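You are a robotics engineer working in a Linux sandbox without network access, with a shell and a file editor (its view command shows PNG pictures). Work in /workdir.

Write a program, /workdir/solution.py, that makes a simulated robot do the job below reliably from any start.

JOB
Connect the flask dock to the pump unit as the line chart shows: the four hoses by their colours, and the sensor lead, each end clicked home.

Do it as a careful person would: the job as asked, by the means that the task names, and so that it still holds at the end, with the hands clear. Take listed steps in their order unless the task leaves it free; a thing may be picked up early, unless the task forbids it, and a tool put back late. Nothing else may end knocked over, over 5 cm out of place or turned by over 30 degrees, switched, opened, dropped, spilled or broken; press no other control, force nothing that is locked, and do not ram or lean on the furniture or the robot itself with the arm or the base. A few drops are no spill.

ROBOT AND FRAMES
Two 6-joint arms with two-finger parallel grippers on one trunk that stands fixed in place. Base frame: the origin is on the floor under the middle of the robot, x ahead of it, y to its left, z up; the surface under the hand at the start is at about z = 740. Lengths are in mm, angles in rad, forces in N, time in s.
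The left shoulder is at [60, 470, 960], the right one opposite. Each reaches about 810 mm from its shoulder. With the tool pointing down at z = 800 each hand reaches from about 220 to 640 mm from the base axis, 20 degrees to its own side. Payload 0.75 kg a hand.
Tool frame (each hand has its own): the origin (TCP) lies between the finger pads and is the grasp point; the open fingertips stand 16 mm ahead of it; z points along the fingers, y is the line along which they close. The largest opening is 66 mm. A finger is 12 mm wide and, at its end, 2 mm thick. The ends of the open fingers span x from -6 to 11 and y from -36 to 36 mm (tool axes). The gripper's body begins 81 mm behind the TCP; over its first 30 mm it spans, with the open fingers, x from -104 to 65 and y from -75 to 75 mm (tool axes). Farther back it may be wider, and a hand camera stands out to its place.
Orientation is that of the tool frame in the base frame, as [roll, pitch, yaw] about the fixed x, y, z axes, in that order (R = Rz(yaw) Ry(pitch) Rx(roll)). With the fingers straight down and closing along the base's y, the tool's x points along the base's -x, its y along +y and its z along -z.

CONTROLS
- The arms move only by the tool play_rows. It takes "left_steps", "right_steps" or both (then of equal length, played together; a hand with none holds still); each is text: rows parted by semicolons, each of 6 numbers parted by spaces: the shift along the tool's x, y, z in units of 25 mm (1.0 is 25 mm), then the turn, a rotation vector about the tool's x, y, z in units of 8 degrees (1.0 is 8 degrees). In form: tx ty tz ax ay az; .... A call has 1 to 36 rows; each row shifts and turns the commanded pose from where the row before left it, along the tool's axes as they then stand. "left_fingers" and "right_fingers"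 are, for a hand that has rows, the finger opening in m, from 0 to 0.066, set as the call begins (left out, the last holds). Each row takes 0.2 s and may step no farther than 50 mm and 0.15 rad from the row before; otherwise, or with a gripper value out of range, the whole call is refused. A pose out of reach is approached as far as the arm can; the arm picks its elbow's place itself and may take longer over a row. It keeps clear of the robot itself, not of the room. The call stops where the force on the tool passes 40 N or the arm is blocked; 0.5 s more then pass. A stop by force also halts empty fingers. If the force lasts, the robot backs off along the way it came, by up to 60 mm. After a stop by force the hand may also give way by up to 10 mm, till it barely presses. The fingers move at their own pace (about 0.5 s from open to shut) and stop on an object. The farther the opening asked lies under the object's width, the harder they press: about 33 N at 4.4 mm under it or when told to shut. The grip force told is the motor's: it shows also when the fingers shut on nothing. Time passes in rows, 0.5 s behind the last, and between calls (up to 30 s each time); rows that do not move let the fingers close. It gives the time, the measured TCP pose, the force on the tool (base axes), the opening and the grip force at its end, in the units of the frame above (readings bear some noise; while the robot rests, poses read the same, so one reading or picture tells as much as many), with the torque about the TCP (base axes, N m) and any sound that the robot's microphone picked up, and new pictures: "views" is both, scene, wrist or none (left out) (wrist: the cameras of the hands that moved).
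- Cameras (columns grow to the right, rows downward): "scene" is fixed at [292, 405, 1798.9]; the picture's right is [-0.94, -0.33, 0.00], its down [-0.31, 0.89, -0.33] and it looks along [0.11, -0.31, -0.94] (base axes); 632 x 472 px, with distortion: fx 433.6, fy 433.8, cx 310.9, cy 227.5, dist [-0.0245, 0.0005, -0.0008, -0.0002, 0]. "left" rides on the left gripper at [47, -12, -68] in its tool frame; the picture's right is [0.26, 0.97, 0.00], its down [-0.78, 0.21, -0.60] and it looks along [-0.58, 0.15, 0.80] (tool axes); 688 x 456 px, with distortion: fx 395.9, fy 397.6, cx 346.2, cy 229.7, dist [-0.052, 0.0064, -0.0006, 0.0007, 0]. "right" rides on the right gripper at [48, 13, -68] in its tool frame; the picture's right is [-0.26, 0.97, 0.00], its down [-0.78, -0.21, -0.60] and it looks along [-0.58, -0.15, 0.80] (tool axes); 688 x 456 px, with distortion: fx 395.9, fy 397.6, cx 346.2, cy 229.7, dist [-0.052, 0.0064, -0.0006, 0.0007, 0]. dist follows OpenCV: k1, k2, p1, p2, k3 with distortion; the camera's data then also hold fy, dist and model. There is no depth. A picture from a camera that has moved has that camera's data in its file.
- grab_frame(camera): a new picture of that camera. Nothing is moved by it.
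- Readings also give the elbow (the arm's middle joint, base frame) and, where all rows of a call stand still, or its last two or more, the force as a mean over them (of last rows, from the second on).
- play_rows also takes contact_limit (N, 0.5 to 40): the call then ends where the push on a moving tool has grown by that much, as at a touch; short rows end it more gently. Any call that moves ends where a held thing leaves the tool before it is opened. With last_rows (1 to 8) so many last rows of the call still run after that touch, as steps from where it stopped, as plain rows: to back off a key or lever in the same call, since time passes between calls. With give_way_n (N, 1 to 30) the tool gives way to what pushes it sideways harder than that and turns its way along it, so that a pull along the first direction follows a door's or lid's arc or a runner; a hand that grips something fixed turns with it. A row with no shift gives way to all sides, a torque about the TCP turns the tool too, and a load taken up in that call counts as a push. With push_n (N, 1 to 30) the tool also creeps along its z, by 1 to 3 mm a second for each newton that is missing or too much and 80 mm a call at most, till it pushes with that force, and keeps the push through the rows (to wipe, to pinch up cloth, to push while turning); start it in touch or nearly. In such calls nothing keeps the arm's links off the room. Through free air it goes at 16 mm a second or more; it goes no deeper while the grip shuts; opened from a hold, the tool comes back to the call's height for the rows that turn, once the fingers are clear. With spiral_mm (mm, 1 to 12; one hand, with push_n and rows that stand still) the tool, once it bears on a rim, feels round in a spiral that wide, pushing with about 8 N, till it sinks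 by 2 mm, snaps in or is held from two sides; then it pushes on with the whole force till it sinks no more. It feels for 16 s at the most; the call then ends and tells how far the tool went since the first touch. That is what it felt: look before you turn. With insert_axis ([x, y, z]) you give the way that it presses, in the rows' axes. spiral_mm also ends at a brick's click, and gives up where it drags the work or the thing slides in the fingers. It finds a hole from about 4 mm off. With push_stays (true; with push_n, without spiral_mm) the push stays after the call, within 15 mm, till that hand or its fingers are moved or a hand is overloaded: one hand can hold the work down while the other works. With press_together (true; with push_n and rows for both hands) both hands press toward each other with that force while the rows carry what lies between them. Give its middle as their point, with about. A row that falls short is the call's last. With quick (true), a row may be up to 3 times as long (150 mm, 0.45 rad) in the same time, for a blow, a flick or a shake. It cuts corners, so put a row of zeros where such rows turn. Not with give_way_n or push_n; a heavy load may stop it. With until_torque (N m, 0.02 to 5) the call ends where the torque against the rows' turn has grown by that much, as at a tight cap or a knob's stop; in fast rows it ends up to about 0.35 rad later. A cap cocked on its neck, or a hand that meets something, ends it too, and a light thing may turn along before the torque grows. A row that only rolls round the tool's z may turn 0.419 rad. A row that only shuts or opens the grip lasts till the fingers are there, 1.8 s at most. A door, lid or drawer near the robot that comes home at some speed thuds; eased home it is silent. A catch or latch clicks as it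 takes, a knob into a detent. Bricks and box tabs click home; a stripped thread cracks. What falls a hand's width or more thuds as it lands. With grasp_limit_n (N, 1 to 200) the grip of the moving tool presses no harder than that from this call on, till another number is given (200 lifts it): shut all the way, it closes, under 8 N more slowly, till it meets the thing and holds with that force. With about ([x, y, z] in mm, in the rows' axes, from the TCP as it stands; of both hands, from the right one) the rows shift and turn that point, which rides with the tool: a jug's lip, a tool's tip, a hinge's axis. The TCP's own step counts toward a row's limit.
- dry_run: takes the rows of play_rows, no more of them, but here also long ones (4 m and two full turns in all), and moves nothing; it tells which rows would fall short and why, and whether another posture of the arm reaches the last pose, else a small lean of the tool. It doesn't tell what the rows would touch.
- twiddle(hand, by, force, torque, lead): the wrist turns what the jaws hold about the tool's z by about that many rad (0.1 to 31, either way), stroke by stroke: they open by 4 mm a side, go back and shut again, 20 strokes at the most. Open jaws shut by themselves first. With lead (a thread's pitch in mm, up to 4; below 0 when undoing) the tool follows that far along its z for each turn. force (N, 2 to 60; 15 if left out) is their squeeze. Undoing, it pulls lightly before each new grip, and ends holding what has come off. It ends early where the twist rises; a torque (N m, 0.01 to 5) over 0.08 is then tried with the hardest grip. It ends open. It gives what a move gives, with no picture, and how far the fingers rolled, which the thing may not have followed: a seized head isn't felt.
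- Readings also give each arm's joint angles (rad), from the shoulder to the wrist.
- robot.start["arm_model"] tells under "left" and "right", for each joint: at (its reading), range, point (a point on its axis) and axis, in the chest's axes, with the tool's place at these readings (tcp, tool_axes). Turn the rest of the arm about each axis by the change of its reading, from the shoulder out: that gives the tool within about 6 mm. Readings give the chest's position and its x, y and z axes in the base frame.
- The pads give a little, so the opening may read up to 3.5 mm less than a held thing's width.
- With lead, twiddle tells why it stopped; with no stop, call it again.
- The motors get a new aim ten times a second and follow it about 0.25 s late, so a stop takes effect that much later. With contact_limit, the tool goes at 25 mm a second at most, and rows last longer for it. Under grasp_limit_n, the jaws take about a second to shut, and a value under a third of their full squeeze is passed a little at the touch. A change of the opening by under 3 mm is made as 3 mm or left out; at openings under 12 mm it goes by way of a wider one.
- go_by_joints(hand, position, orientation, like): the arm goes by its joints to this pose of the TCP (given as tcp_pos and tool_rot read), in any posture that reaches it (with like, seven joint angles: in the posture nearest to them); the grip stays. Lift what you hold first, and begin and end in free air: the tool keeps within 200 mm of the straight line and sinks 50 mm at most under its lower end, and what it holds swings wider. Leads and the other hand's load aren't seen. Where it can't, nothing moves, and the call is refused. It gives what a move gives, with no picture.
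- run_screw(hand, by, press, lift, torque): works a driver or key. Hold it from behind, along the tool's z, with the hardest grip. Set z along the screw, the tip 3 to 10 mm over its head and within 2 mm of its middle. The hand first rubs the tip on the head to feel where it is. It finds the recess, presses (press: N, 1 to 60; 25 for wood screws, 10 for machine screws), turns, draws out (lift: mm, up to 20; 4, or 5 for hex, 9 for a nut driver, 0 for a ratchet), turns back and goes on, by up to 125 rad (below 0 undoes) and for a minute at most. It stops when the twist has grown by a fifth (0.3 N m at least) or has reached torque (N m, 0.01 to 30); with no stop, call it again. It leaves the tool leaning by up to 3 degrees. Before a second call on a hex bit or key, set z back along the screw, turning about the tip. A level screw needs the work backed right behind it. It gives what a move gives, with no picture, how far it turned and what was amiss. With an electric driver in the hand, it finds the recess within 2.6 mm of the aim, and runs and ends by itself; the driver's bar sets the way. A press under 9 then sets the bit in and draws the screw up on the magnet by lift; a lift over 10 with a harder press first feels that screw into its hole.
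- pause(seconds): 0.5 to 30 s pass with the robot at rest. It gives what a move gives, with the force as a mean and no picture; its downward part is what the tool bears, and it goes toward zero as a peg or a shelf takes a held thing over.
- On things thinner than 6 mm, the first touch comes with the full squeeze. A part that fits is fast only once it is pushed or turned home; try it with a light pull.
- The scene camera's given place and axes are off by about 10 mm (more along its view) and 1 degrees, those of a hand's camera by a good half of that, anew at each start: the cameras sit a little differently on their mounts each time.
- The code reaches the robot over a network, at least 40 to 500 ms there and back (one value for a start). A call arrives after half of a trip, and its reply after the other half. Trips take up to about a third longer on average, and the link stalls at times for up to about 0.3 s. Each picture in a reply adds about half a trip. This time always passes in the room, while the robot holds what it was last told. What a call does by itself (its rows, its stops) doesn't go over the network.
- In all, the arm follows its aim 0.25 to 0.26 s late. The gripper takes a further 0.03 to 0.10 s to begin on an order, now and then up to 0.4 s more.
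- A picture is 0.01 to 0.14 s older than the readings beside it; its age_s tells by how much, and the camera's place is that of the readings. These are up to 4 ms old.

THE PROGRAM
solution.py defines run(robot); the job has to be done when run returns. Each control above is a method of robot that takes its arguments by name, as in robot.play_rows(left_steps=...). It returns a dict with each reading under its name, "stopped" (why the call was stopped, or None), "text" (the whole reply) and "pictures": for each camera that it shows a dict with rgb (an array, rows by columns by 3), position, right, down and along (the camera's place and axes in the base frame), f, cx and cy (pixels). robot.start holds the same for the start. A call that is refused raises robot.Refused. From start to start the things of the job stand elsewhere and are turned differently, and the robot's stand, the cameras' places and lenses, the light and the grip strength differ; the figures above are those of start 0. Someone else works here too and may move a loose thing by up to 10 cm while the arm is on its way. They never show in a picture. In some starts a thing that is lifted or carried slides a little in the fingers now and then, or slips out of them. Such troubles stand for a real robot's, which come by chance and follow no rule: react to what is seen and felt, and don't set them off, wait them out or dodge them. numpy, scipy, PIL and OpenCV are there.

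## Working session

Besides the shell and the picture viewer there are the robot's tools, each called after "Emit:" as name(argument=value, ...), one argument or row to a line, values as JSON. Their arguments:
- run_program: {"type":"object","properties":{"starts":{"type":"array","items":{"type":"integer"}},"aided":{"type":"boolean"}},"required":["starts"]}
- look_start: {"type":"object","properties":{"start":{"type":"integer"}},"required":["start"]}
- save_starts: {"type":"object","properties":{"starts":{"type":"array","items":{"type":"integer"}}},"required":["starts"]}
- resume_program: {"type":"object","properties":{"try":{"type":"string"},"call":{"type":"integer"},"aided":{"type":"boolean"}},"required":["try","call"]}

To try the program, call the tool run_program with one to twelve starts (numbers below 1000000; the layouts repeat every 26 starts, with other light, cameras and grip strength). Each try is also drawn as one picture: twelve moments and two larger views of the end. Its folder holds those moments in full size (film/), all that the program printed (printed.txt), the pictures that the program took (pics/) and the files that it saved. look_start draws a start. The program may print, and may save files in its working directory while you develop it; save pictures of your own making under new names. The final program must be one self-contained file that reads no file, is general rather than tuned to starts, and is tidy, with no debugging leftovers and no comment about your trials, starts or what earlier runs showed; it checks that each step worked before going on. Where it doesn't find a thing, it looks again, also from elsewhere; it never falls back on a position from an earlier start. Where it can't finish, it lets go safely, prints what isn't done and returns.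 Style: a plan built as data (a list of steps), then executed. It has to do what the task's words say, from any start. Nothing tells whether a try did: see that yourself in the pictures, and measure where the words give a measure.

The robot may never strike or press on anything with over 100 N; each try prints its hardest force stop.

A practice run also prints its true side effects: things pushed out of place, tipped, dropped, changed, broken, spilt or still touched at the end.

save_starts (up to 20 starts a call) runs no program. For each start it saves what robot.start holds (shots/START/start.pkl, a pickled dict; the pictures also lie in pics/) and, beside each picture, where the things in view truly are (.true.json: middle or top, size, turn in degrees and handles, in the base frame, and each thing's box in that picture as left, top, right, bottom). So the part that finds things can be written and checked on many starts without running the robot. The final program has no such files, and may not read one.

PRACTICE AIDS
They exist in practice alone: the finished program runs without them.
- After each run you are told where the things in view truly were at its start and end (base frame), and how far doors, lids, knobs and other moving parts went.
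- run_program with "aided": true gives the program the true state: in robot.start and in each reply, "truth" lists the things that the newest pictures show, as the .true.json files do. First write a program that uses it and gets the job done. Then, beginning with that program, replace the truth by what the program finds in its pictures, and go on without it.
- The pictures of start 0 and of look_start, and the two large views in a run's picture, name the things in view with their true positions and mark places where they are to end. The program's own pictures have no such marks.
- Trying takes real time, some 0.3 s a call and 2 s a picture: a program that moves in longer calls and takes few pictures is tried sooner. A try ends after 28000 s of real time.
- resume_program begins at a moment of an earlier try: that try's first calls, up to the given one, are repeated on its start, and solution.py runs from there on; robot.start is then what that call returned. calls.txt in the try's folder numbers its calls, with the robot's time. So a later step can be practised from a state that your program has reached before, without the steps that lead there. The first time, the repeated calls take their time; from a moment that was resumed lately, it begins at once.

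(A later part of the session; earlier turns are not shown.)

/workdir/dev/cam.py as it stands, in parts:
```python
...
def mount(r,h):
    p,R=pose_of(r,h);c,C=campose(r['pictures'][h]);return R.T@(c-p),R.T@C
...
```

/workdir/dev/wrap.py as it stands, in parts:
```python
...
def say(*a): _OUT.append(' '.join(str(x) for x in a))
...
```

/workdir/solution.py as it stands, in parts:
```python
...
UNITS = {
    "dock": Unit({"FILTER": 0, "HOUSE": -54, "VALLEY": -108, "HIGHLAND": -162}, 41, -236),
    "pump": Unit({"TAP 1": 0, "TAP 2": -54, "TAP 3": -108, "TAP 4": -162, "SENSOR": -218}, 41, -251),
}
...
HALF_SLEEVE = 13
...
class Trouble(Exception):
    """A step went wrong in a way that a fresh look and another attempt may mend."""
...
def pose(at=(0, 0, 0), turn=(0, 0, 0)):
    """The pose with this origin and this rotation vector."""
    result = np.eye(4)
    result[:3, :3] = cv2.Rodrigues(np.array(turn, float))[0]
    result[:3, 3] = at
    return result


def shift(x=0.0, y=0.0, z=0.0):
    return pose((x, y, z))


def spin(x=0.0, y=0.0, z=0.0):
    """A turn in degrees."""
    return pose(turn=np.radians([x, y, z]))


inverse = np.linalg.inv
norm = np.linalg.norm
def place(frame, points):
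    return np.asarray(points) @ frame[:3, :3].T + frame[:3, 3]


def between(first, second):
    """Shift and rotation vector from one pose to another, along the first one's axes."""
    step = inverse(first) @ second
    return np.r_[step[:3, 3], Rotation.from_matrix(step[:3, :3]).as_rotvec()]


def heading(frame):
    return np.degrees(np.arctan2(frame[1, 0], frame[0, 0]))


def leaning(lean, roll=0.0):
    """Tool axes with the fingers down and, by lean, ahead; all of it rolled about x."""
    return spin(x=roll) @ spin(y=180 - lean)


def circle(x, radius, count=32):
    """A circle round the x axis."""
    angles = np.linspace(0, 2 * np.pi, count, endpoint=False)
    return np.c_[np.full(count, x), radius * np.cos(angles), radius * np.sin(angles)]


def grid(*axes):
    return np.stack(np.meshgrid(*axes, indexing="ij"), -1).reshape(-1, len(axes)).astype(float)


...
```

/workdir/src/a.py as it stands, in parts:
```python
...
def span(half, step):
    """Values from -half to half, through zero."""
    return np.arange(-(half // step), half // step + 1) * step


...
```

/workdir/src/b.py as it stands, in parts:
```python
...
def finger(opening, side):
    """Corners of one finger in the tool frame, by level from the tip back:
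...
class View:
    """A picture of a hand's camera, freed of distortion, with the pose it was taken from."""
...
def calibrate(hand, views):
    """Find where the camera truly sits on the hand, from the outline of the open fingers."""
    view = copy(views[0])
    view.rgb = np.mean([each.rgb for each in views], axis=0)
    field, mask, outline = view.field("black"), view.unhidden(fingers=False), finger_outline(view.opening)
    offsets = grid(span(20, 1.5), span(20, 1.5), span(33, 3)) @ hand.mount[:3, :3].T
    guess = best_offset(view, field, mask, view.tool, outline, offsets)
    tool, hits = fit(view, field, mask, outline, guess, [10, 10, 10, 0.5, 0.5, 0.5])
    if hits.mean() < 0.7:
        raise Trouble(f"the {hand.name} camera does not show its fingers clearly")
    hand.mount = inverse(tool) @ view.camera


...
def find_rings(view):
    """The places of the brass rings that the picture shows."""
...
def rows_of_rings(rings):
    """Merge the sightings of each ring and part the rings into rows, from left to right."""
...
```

```bash
cd /workdir; cat > src/c.py <<'E'

# ------------------------------------------------------------------------------ arms

def camera_pose(picture):
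    axes = np.transpose([picture["right"], picture["down"], picture["along"]])
    return pose(picture["position"], Rotation.from_matrix(axes).as_rotvec())


class Hand:
    """One arm: moves it to poses in spite of its soft joints, and takes its pictures.

    joints and aim are in the robot's own reckoning; tool and all goals are corrected by offsets."""

    JOINTS = [0, 1, 3, 4, 5, 6]
    FRICTION = np.array([3.5, 22, 10, 3, 5, 5]) / 1000       # rad that a joint trails its aim
    OFFSET_SPREAD = np.array([20, 15, 15, 40, 40, 40]) / 1000  # rad that a joint's reading may be off
    LINK, STRETCH = 303, 575                                 # upper arm or forearm; shoulder to wrist at most

    def __init__(self, robot, name):
        self.robot, self.name = robot, name
        self.side = 1 if name == "left" else -1
        model = robot.start["arm_model"][name]
        chest = np.array(robot.start["chest position"])
        self.zero = np.array(model["at"])[self.JOINTS]
        self.pivots = np.array(model["point"])[self.JOINTS] + chest
        self.axes = np.array(model["axis"])[self.JOINTS]
        self.axes /= norm(self.axes, axis=1, keepdims=True)
        self.zero_tool = pose(model["tcp"] + chest,
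                              Rotation.from_matrix(np.transpose(model["tool_axes"])).as_rotvec())
        self.wrist = place(inverse(self.zero_tool), self.pivots[4])
        self.offsets, self.bias = np.zeros(6), np.zeros(6)
        self.read(robot.start)
        self.aim = self.tool
        self.mount = self.told_mount = inverse(self.tool) @ camera_pose(robot.start["pictures"][name])

    def forward(self, joints):
        """The tool's pose at these joint angles, and its Jacobian."""
        frame, axes, pivots = np.eye(4), [], []
        for axis, pivot, angle in zip(self.axes, self.pivots, joints - self.zero):
            axes.append(frame[:3, :3] @ axis)
            pivots.append(place(frame, pivot))
            link = pose(turn=axis * angle)
            link[:3, 3] = pivot - link[:3, :3] @ pivot
            frame = frame @ link
        tool = frame @ self.zero_tool
        return tool, np.vstack([np.cross(axes, tool[:3, 3] - pivots).T, np.transpose(axes)])

    def solve(self, tool, joints):
        """The joint angles, near the given ones, that put the tool at this pose."""
        for _ in range(12):
            reached, jacobian = self.forward(joints)
            error = (between(reached, tool).reshape(2, 3) @ reached[:3, :3].T).ravel()
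            if np.abs(error).max() < 1e-4:
                break
            joints = joints + np.clip(np.linalg.lstsq(jacobian, error, rcond=None)[0], -0.2, 0.2)
        return joints

    def tool_at(self, joints):
        return self.forward(joints + self.offsets)[0]

    @property
    def tool(self):
        return self.tool_at(self.joints)

    def at_ease(self, tool):
        """Whether the arm reaches this pose with its elbow and its wrist still bent."""
        line = place(tool, self.wrist) - self.pivots[1]
        if norm(line) > self.STRETCH:
            return False
        slope = np.arcsin(line[2] / norm(line)) - np.arccos(norm(line) / (2 * self.LINK))
        under_forearm = np.r_[line[:2] / norm(line[:2]) * np.sin(slope), -np.cos(slope)]
        return under_forearm @ tool[:3, 2] > 0.3

    def read(self, reply):
        own = {key[len(self.name) + 1:]: value for key, value in reply.items() if key.startswith(self.name)}
        told = pose(own["tcp_pos"], Rotation.from_euler("xyz", own["tool_rot"]).as_rotvec())
        self.joints = self.solve(told, np.array(own["joint angles"])[self.JOINTS])
        self.opening = own["opening"]
        self.stopped = reply.get("stopped")
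        self.heard = str(reply.get("heard", ""))

    def rows(self, aims):
        steps = [between(a, b) for a, b in zip([self.aim] + aims, aims)]
        units = np.repeat([25, np.radians(8)], 3)
        return {self.name + "_steps": "; ".join(" ".join(f"{v:.4f}" for v in step / units) for step in steps)}

    def play(self, aims, opening=None, **options):
        if opening is not None:
            options[self.name + "_fingers"] = opening / 1000
        self.read(self.robot.play_rows(**self.rows(aims), **options))
        self.aim = self.forward(self.joints)[0] if self.stopped else aims[-1]

    def set_fingers(self, opening):
        self.play([self.aim] * 4, opening)

    def path(self, goals):
        """The joint angles along straight lines through these poses."""
        tool, path = self.tool, [self.joints]
        for goal in goals:
            way = between(tool, goal)
            count = int(np.ceil(max(norm(way[:3]) / 30, norm(way[3:]) / 0.09, 0.1)))
            for part in np.arange(1, count + 1) / count:
                ahead = tool @ pose(way[:3] * part, way[3:] * part)
                path.append(self.solve(ahead, path[-1] + self.offsets) - self.offsets)
            tool = goal
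        return np.array(path)

    def can_go(self, *goals):
        path = self.path(goals)
        aims = [self.forward(joints)[0] for joints in path[::-1][::len(path) // 30 + 1][::-1]]
        return not any("fall short" in key for key in self.robot.dry_run(**self.rows(aims)))

    def go(self, *goals, opening=None):
        """Move through these poses, aiming each joint ahead by what its friction takes."""
        path = self.path(goals)
        lead, sense, aims = self.solve(self.aim, path[0]) - path[0], np.zeros(6), []
        for last, joints in zip(path, path[1:]):
            moves = np.abs(joints - last) > 0.0007
            sense = np.where(moves, np.sign(joints - last), sense)
            lead = np.where(moves, sense * self.FRICTION - self.bias, lead)
            aims += [self.forward(each + lead)[0] for each in ([joints] if aims else [last, joints])]
        for first in range(0, len(aims), 36):
            self.play(aims[first:first + 36], opening)
            if self.stopped:
                raise Trouble(f"the {self.name} hand {self.stopped}")
        if norm(self.tool[:3, 3] - goals[-1][:3, 3]) < 5:
            slid = (self.joints - path[-2]) * sense > 0.004
            self.bias += 0.5 * slid * np.clip(self.joints - path[-1], -0.01, 0.01)

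    def settle(self, goal, within=1.0):
        for _ in range(4):
            self.go(goal)
            if norm(self.tool[:3, 3] - goal[:3, 3]) < within:
                return

    def look(self):
        picture = self.robot.grab_frame(camera=self.name)["pictures"][self.name]
        self.joints = self.solve(camera_pose(picture) @ inverse(self.told_mount), self.joints)
        return View(self, picture)

    def look_from(self, station):
        self.go(station, opening=66)
        return self.look()

    def park(self):
        self.go(shift(300, self.side * 400, 1050) @ leaning(-20), opening=66)
E
cat > src/d.py <<'E'

# ------------------------------------------------------------- the units and the room

def find_units(hands):
    """Find both units by their rings, and calibrate the cameras and the arms on the way."""
    sightings, units = [], {}
    for hand, name in zip(hands, UNITS):
        for x, turn in ((320, 25), (280, 0), (370, 10), (300, -15)):
            views = [hand.look_from(shift(x, hand.side * y, 925) @ spin(z=-hand.side * turn) @ leaning(-2))
                     for y in (0, 125, 250, 375, 500)]
            if hand.mount is hand.told_mount and not calibrate(hand, views):
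                continue
            rings = [find_rings(view) for view in views]
            rows = rows_of_rings(sum(rings, []))[::hand.side]
            if rows and len(rows[0]) == len(UNITS[name].sockets):
                units[name] = pose(np.mean(rows[0] - sockets_of(name), axis=0))
                sightings += zip(views, rings)
                break
        else:
            raise Trouble(f"the {name} is not to be seen")
        middle = units[name] @ shift(y=-90)
        for turn, lean, roll in ((30, 10, 0), (0, 23, 20), (-45, 0, 0)):
            station = (middle @ spin(z=hand.side * turn) @ shift(x=-130, z=90)
                       @ leaning(lean, -hand.side * roll))
            if hand.at_ease(station):
                view = hand.look_from(station)
                sightings.append((view, find_rings(view)))
        hand.park()
    return calibrate_arms(hands, units, sightings)


def sockets_of(name):
    return grid([0], list(UNITS[name].sockets.values()), [0])


def calibrate_arms(hands, guesses, sightings):
    """Find the joints' offsets and the units' poses that make all sightings of rings agree."""
    rays = [(view, place(inverse(view.camera), rings)) for view, rings in sightings if rings]

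    def adopt(values):
        for hand, offsets in zip(hands, values[:12].reshape(2, 6)):
            hand.offsets = offsets * Hand.OFFSET_SPREAD
        return {name: guess @ shift(30 * x, 30 * y) @ spin(z=turn)
                for (name, guess), (x, y, turn) in zip(guesses.items(), values[12:].reshape(2, 3))}

    def misses(values):
        sockets = np.vstack([place(frame, sockets_of(name)) for name, frame in adopt(values).items()])
        parts = [values]
        for view, rings in rays:
            seen = place(inverse(view.camera), sockets)
            gaps = seen[:, :2] - rings[:, None, :2] / rings[:, None, 2:] * seen[:, 2:]
            parts.append(gaps[np.arange(len(rings)), norm(gaps, axis=2).argmin(1)].ravel())
        return np.concatenate(parts)

    values = np.zeros(18)
    for scale in (12, 3):
        values = least_squares(misses, values, loss="cauchy", f_scale=scale, ftol=1e-4).x
    return adopt(values)


def edges(corners, count=6):
    """Points spread over a solid with two quadrangles for its ends."""
    first, second = np.reshape(corners, (2, 4, 3))
    parts = np.linspace(0, 1, count)[:, None, None]
    levels = first + parts * (second - first)
    return (levels + parts[..., None] * (np.roll(levels, 1, axis=1) - levels)).reshape(-1, 3)


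def gripper(opening):
    """Points on the gripper, in the tool frame, and the room that each of them needs."""
    fingers = [edges(finger(opening, side)[level:level + 2]) for side in (1, -1) for level in (0, 1)]
    bodies = [grid(span(30, 15), span(80, 10), [-72, -105]),    # the fingers' rail
              grid([45, 65], span(35, 7), [-70, -100]),         # the cameras
              grid([-104, -120], span(21, 7), [-95, -140])]
    points = np.vstack(fingers + bodies)
    return points, np.interp(points[:, 2], [-72, 19], [8, 0])


def distances(points, frame, corners):
    """How far the points lie outside a box; inside it, less than zero."""
    local = place(inverse(frame), points)
    beyond = np.maximum(corners[0] - local, local - corners[-1])
    return norm(np.maximum(beyond, 0), axis=1) + np.minimum(beyond.max(1), 0)


def end_solids(frame, shape):
    """Solids that hold an end and the start of its hose."""
    parts = ((-HALF_SLEEVE, HALF_SLEEVE, shape.radius + 0.5), (0, shape.tip, 4.5), (-45, 0, 6))
    return [place(frame, np.vstack([circle(back, radius), circle(front, radius)])) for back, front, radius in parts]


# -------------------------------------------------------------------------- grasping

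# A grip is the held end's pose in the tool frame. A grasp comes at a lying end from
# above, rolled about the end's axis by roll degrees.
Grasp = namedtuple("Grasp", "hand grip roll")


def grip_for(shape, lean, roll=0, flip=0):
    """The grip that comes of shutting the fingers with their tips on the table."""
    tool = spin(z=flip) @ leaning(lean) @ shift(x=-1, z=-12)
    tips = np.vstack([finger(2 * shape.radius, side)[0] for side in (1, -1)])
    lowest = place(spin(x=roll) @ tool, tips)[:, 2].min()
    return inverse(tool) @ shift(z=(lowest + shape.radius) / np.cos(np.radians(roll)))


def is_firm(grip):
    """Whether the fingertips reach past the sleeve's axis, about its middle."""
    x, _, z = place(inverse(grip), finger(0, 1)[0, 0])
    return z < 0 and -1 < x < 13


def tool_for(end, grip, roll, height=0):
    """The tool's pose that has the end in this grip, or at a height over it."""
    return end @ spin(x=roll) @ shift(z=height) @ inverse(grip)


def loose(shape):
    """The opening at which the fingers pass round a sleeve."""
    return 2 * shape.radius + 8
E
python3 - <<'E'
b=open('/workdir/src/b.py').read()
b=b.replace('''    if hits.mean() < 0.7:
        raise Trouble(f"the {hand.name} camera does not show its fingers clearly")
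    hand.mount = inverse(tool) @ view.camera
''','''    if hits.mean() > 0.7:
        hand.mount = inverse(tool) @ view.camera
    return hits.mean() > 0.7
''')
open('/workdir/src/b.py','w').write(b)
E
cat > dev/collect.py <<'E'

def run(robot):
    hands=[Hand(robot,'left'),Hand(robot,'right')]
    hands[1].park()
    units=find_units(hands)
    for h in hands: say(h.name,np.round(h.offsets*1000),h.mount[:3,3]-h.told_mount[:3,3])
    for n,u in units.items(): print(n,u[:3,3],'%.1f'%heading(u))
    for h,ys in ((hands[0],(70,230,390,550)),(hands[1],(-70,-230,-390))):
        for y in ys: h.look_from(shift(300,y,1040)@leaning(-20))
        h.park()
E
cat > build.sh <<'E'
#!/bin/sh
# usage: build.sh [final | extra dev files]
cd /workdir
if [ "$1" = final ]; then cat src/[a-z].py > solution.py; else cat src/[a-z].py "$@" dev/wrap.py > solution.py; fi
python3 -m py_compile solution.py && wc -l solution.py
E
chmod +x build.sh; ./build.sh dev/collect.py
```

```text
698 solution.py
```

Emit:
run_program(
  starts=[0,1,5,6,8,23],
  aided=true,
)

```text
start 0: the program ran to its end; ended at 79 s after 49 calls; force stops 0; side effects: none; picture: runs/019_start0/film.png
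truly, at the start (base frame, mm): red hose middle [445.0, -16.0, 745.0]; hose coupling middle [548.0, 263.0, 748.0], turned 162.0 degrees; hose coupling middle [358.0, -299.0, 748.0], turned -13.0 degrees; green hose middle [344.0, 193.0, 745.0]; hose coupling middle [382.0, 486.0, 748.0], turned -9.0 degrees; blue hose middle [463.0, 14.0, 743.0]; hose coupling middle [472.0, 311.0, 748.0], turned 179.0 degrees; hose coupling middle [450.0, -283.0, 748.0], turned -178.0 degrees; yellow hose middle [305.0, 0.0, 743.0]; hose coupling middle [273.0, 293.0, 748.0], turned -170.0 degrees; hose coupling middle [340.0, -292.0, 748.0], turned -1.0 degrees; sensor lead middle [504.0, -68.0, 743.0]; sensor plug middle [503.0, -301.0, 747.0], turned -174.0 degrees
truly, at the end (base frame, mm): red hose middle [445.0, -16.0, 745.0]; hose coupling middle [548.0, 263.0, 748.0], turned 162.0 degrees; hose coupling middle [358.0, -299.0, 748.0], turned -13.0 degrees; green hose middle [344.0, 193.0, 745.0]; hose coupling middle [382.0, 486.0, 748.0], turned -9.0 degrees; hose coupling middle [261.0, -89.0, 749.0], turned -164.0 degrees; blue hose middle [463.0, 14.0, 743.0]; hose coupling middle [472.0, 311.0, 748.0], turned 179.0 degrees; hose coupling middle [450.0, -283.0, 748.0], turned -178.0 degrees; yellow hose middle [305.0, 0.0, 743.0]; hose coupling middle [273.0, 293.0, 748.0], turned -170.0 degrees; hose coupling middle [340.0, -292.0, 748.0], turned -1.0 degrees; sensor lead middle [504.0, -68.0, 743.0]; sensor plug middle [503.0, -301.0, 747.0], turned -174.0 degrees
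dock [562.1 306.6 785. ] -0.6
pump [560.3  -7.4 785. ] -0.5

start 1: the program ran to its end; ended at 86 s after 51 calls; force stops 0; side effects: none; picture: runs/019_start1/film.png
truly, at the start (base frame, mm): red hose middle [439.0, 114.0, 743.0]; hose coupling middle [401.0, 408.0, 748.0], turned 6.0 degrees; hose coupling middle [479.0, -180.0, 748.0], turned 4.0 degrees; green hose middle [296.0, 80.0, 743.0]; hose coupling middle [349.0, 372.0, 748.0], turned 177.0 degrees; hose coupling middle [238.0, -211.0, 748.0], turned -46.0 degrees; blue hose middle [448.0, 17.0, 745.0]; hose coupling middle [476.0, 312.0, 748.0], turned 177.0 degrees; hose coupling middle [430.0, -278.0, 748.0], turned -1.0 degrees; yellow hose middle [297.0, -40.0, 745.0]; hose coupling middle [301.0, 256.0, 748.0], turned 178.0 degrees; hose coupling middle [300.0, -337.0, 748.0], turned 0.0 degrees; sensor lead middle [460.0, -118.0, 744.0]; sensor plug middle [460.0, -352.0, 747.0], turned -180.0 degrees
truly, at the end (base frame, mm): red hose middle [439.0, 114.0, 743.0]; hose coupling middle [401.0, 408.0, 748.0], turned 6.0 degrees; hose coupling middle [479.0, -180.0, 748.0], turned 4.0 degrees; green hose middle [296.0, 80.0, 743.0]; hose coupling middle [349.0, 372.0, 748.0], turned 177.0 degrees; hose coupling middle [238.0, -211.0, 748.0], turned -46.0 degrees; blue hose middle [448.0, 17.0, 745.0]; hose coupling middle [476.0, 312.0, 748.0], turned 177.0 degrees; hose coupling middle [430.0, -278.0, 748.0], turned -1.0 degrees; yellow hose middle [297.0, -40.0, 745.0]; hose coupling middle [301.0, 256.0, 748.0], turned 178.0 degrees; hose coupling middle [300.0, -337.0, 748.0], turned 0.0 degrees; sensor lead middle [460.0, -118.0, 744.0]; sensor plug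 middle [460.0, -352.0, 747.0], turned -180.0 degrees
dock [504.7 260.  785. ] 0.3
pump [506.3 -54.4 785. ] 0.4

start 5: the program ran to its end; ended at 83 s after 47 calls; force stops 0; side effects: none; picture: runs/019_start5/film.png
truly, at the start (base frame, mm): red hose middle [446.0, 258.0, 747.0]; hose coupling middle [438.0, 551.0, 748.0], turned 3.0 degrees; hose coupling middle [372.0, -17.0, 749.0], turned -164.0 degrees; green hose middle [242.0, 200.0, 743.0]; hose coupling middle [225.0, 497.0, 748.0], turned -174.0 degrees; hose coupling middle [259.0, -96.0, 748.0], turned -9.0 degrees; blue hose middle [406.0, 235.0, 745.0]; hose coupling middle [369.0, 528.0, 748.0], turned 178.0 degrees; hose coupling middle [483.0, -50.0, 748.0], turned 12.0 degrees; yellow hose middle [417.0, 40.0, 744.0]; hose coupling middle [463.0, 328.0, 749.0], turned 173.0 degrees; hose coupling middle [415.0, -256.0, 748.0], turned -2.0 degrees; sensor lead middle [450.0, 18.0, 745.0]; sensor plug middle [469.0, -215.0, 747.0], turned -176.0 degrees
truly, at the end (base frame, mm): red hose middle [446.0, 258.0, 747.0]; hose coupling middle [438.0, 551.0, 748.0], turned 3.0 degrees; hose coupling middle [372.0, -17.0, 749.0], turned -164.0 degrees; green hose middle [242.0, 200.0, 743.0]; hose coupling middle [225.0, 497.0, 748.0], turned -174.0 degrees; hose coupling middle [259.0, -96.0, 748.0], turned -9.0 degrees; blue hose middle [406.0, 235.0, 745.0]; hose coupling middle [369.0, 528.0, 748.0], turned 178.0 degrees; hose coupling middle [483.0, -50.0, 748.0], turned 12.0 degrees; yellow hose middle [417.0, 40.0, 744.0]; hose coupling middle [463.0, 328.0, 749.0], turned 173.0 degrees; hose coupling middle [415.0, -256.0, 748.0], turned -2.0 degrees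; sensor lead middle [450.0, 18.0, 745.0]; sensor plug middle [469.0, -215.0, 747.0], turned -176.0 degrees
dock [509.5 411.1 785. ] 0.3
pump [510.6  97.2 785. ] 0.4

start 6: the program ran to its end; ended at 71 s after 49 calls; force stops 0; side effects: none; picture: runs/019_start6/film.png
truly, at the start (base frame, mm): red hose middle [372.0, 128.0, 743.0]; hose coupling middle [369.0, 424.0, 748.0], turned -5.0 degrees; hose coupling middle [391.0, -168.0, 748.0], turned 1.0 degrees; green hose middle [247.0, 191.0, 743.0]; hose coupling middle [229.0, 487.0, 748.0], turned -174.0 degrees; hose coupling middle [265.0, -106.0, 748.0], turned -9.0 degrees; blue hose middle [455.0, 222.0, 743.0]; hose coupling middle [421.0, 518.0, 748.0], turned -172.0 degrees; hose coupling middle [489.0, -73.0, 748.0], turned -161.0 degrees; yellow hose middle [338.0, 282.0, 743.0]; hose coupling middle [349.0, 578.0, 748.0], turned -179.0 degrees; hose coupling middle [328.0, -15.0, 748.0], turned -4.0 degrees; sensor lead middle [448.0, 78.0, 744.0]; sensor plug middle [487.0, -147.0, 747.0], turned 180.0 degrees
truly, at the end (base frame, mm): red hose middle [372.0, 128.0, 743.0]; hose coupling middle [369.0, 424.0, 748.0], turned -5.0 degrees; hose coupling middle [391.0, -168.0, 748.0], turned 1.0 degrees; green hose middle [247.0, 191.0, 743.0]; hose coupling middle [229.0, 487.0, 748.0], turned -174.0 degrees; hose coupling middle [265.0, -106.0, 748.0], turned -9.0 degrees; blue hose middle [455.0, 222.0, 743.0]; hose coupling middle [421.0, 518.0, 748.0], turned -172.0 degrees; hose coupling middle [489.0, -73.0, 748.0], turned -161.0 degrees; yellow hose middle [338.0, 282.0, 743.0]; hose coupling middle [349.0, 578.0, 748.0], turned -179.0 degrees; hose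 coupling middle [328.0, -15.0, 748.0], turned -4.0 degrees; sensor lead middle [448.0, 78.0, 744.0]; sensor plug middle [487.0, -147.0, 747.0], turned 180.0 degrees; hot tag middle [490.0, -600.0, 765.0], turned -96.0 degrees
dock [506.7 465.2 785. ] 1.0
pump [512.2 152.8 785. ] 1.1

start 8: the program ran to its end; ended at 87 s after 49 calls; force stops 0; side effects: none; picture: runs/019_start8/film.png
truly, at the start (base frame, mm): red hose middle [408.0, -78.0, 745.0]; hose coupling middle [472.0, 202.0, 749.0], turned -112.0 degrees; hose coupling middle [418.0, -371.0, 748.0], turned 0.0 degrees; green hose middle [225.0, 9.0, 743.0]; hose coupling middle [218.0, 306.0, 748.0], turned -176.0 degrees; hose coupling middle [231.0, -288.0, 748.0], turned -11.0 degrees; blue hose middle [452.0, -72.0, 743.0]; hose coupling middle [385.0, 218.0, 748.0], turned -165.0 degrees; hose coupling middle [486.0, -365.0, 748.0], turned -4.0 degrees; yellow hose middle [343.0, 21.0, 743.0]; hose coupling middle [285.0, 313.0, 748.0], turned -163.0 degrees; hose coupling middle [400.0, -270.0, 748.0], turned -169.0 degrees; sensor lead middle [477.0, -66.0, 745.0]; sensor plug middle [479.0, -295.0, 747.0], turned -175.0 degrees
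truly, at the end (base frame, mm): red hose middle [408.0, -78.0, 745.0]; hose coupling middle [472.0, 202.0, 749.0], turned -112.0 degrees; hose coupling middle [418.0, -371.0, 748.0], turned 0.0 degrees; green hose middle [225.0, 9.0, 743.0]; hose coupling middle [218.0, 306.0, 748.0], turned -176.0 degrees; hose coupling middle [231.0, -288.0, 748.0], turned -11.0 degrees; blue hose middle [452.0, -72.0, 743.0]; hose coupling middle [385.0, 218.0, 748.0], turned -165.0 degrees; hose coupling middle [486.0, -365.0, 748.0], turned -4.0 degrees; yellow hose middle [343.0, 21.0, 743.0]; hose coupling middle [285.0, 313.0, 748.0], turned -163.0 degrees; hose coupling middle [400.0, -270.0, 748.0], turned -169.0 degrees; sensor lead middle [477.0, -66.0, 745.0]; sensor plug middle [479.0, -295.0, 747.0], turned -175.0 degrees
dock [512.4 301.2 785. ] -1.0
pump [507.1 -12.7 785. ] -1.4

start 23: the program ran to its end; ended at 68 s after 49 calls; force stops 0; side effects: none; picture: runs/019_start23/film.png
truly, at the start (base frame, mm): red hose middle [491.0, 76.0, 745.0]; hose coupling middle [475.0, 373.0, 749.0], turned -22.0 degrees; hose coupling middle [491.0, -221.0, 748.0], turned -179.0 degrees; green hose middle [323.0, -23.0, 743.0]; hose coupling middle [275.0, 268.0, 748.0], turned -1.0 degrees; hose coupling middle [359.0, -317.0, 748.0], turned -4.0 degrees; blue hose middle [447.0, 94.0, 743.0]; hose coupling middle [512.0, 384.0, 748.0], turned 166.0 degrees; hose coupling middle [396.0, -198.0, 748.0], turned -13.0 degrees; yellow hose middle [356.0, 63.0, 745.0]; hose coupling middle [381.0, 347.0, 748.0], turned 15.0 degrees; hose coupling middle [227.0, -200.0, 748.0], turned 148.0 degrees; sensor lead middle [463.0, -109.0, 745.0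]; sensor plug middle [423.0, -344.0, 747.0], turned -8.0 degrees
truly, at the end (base frame, mm): red hose middle [491.0, 76.0, 745.0]; hose coupling middle [475.0, 373.0, 749.0], turned -22.0 degrees; hose coupling middle [491.0, -221.0, 748.0], turned -179.0 degrees; green hose middle [323.0, -23.0, 743.0]; hose coupling middle [275.0, 268.0, 748.0], turned -1.0 degrees; hose coupling middle [359.0, -317.0, 748.0], turned -4.0 degrees; blue hose middle [447.0, 94.0, 743.0]; hose coupling middle [512.0, 384.0, 748.0], turned 166.0 degrees; hose coupling middle [396.0, -198.0, 748.0], turned -13.0 degrees; yellow hose middle [356.0, 63.0, 745.0]; hose coupling middle [381.0, 347.0, 748.0], turned 15.0 degrees; hose coupling middle [227.0, -200.0, 748.0], turned 148.0 degrees; sensor lead middle [463.0, -109.0, 745.0]; sensor plug middle [423.0, -344.0, 747.0], turned -8.0 degrees
dock [511.9 306.1 785. ] -0.5
pump [509.8  -9.1 785. ] 0.0
```

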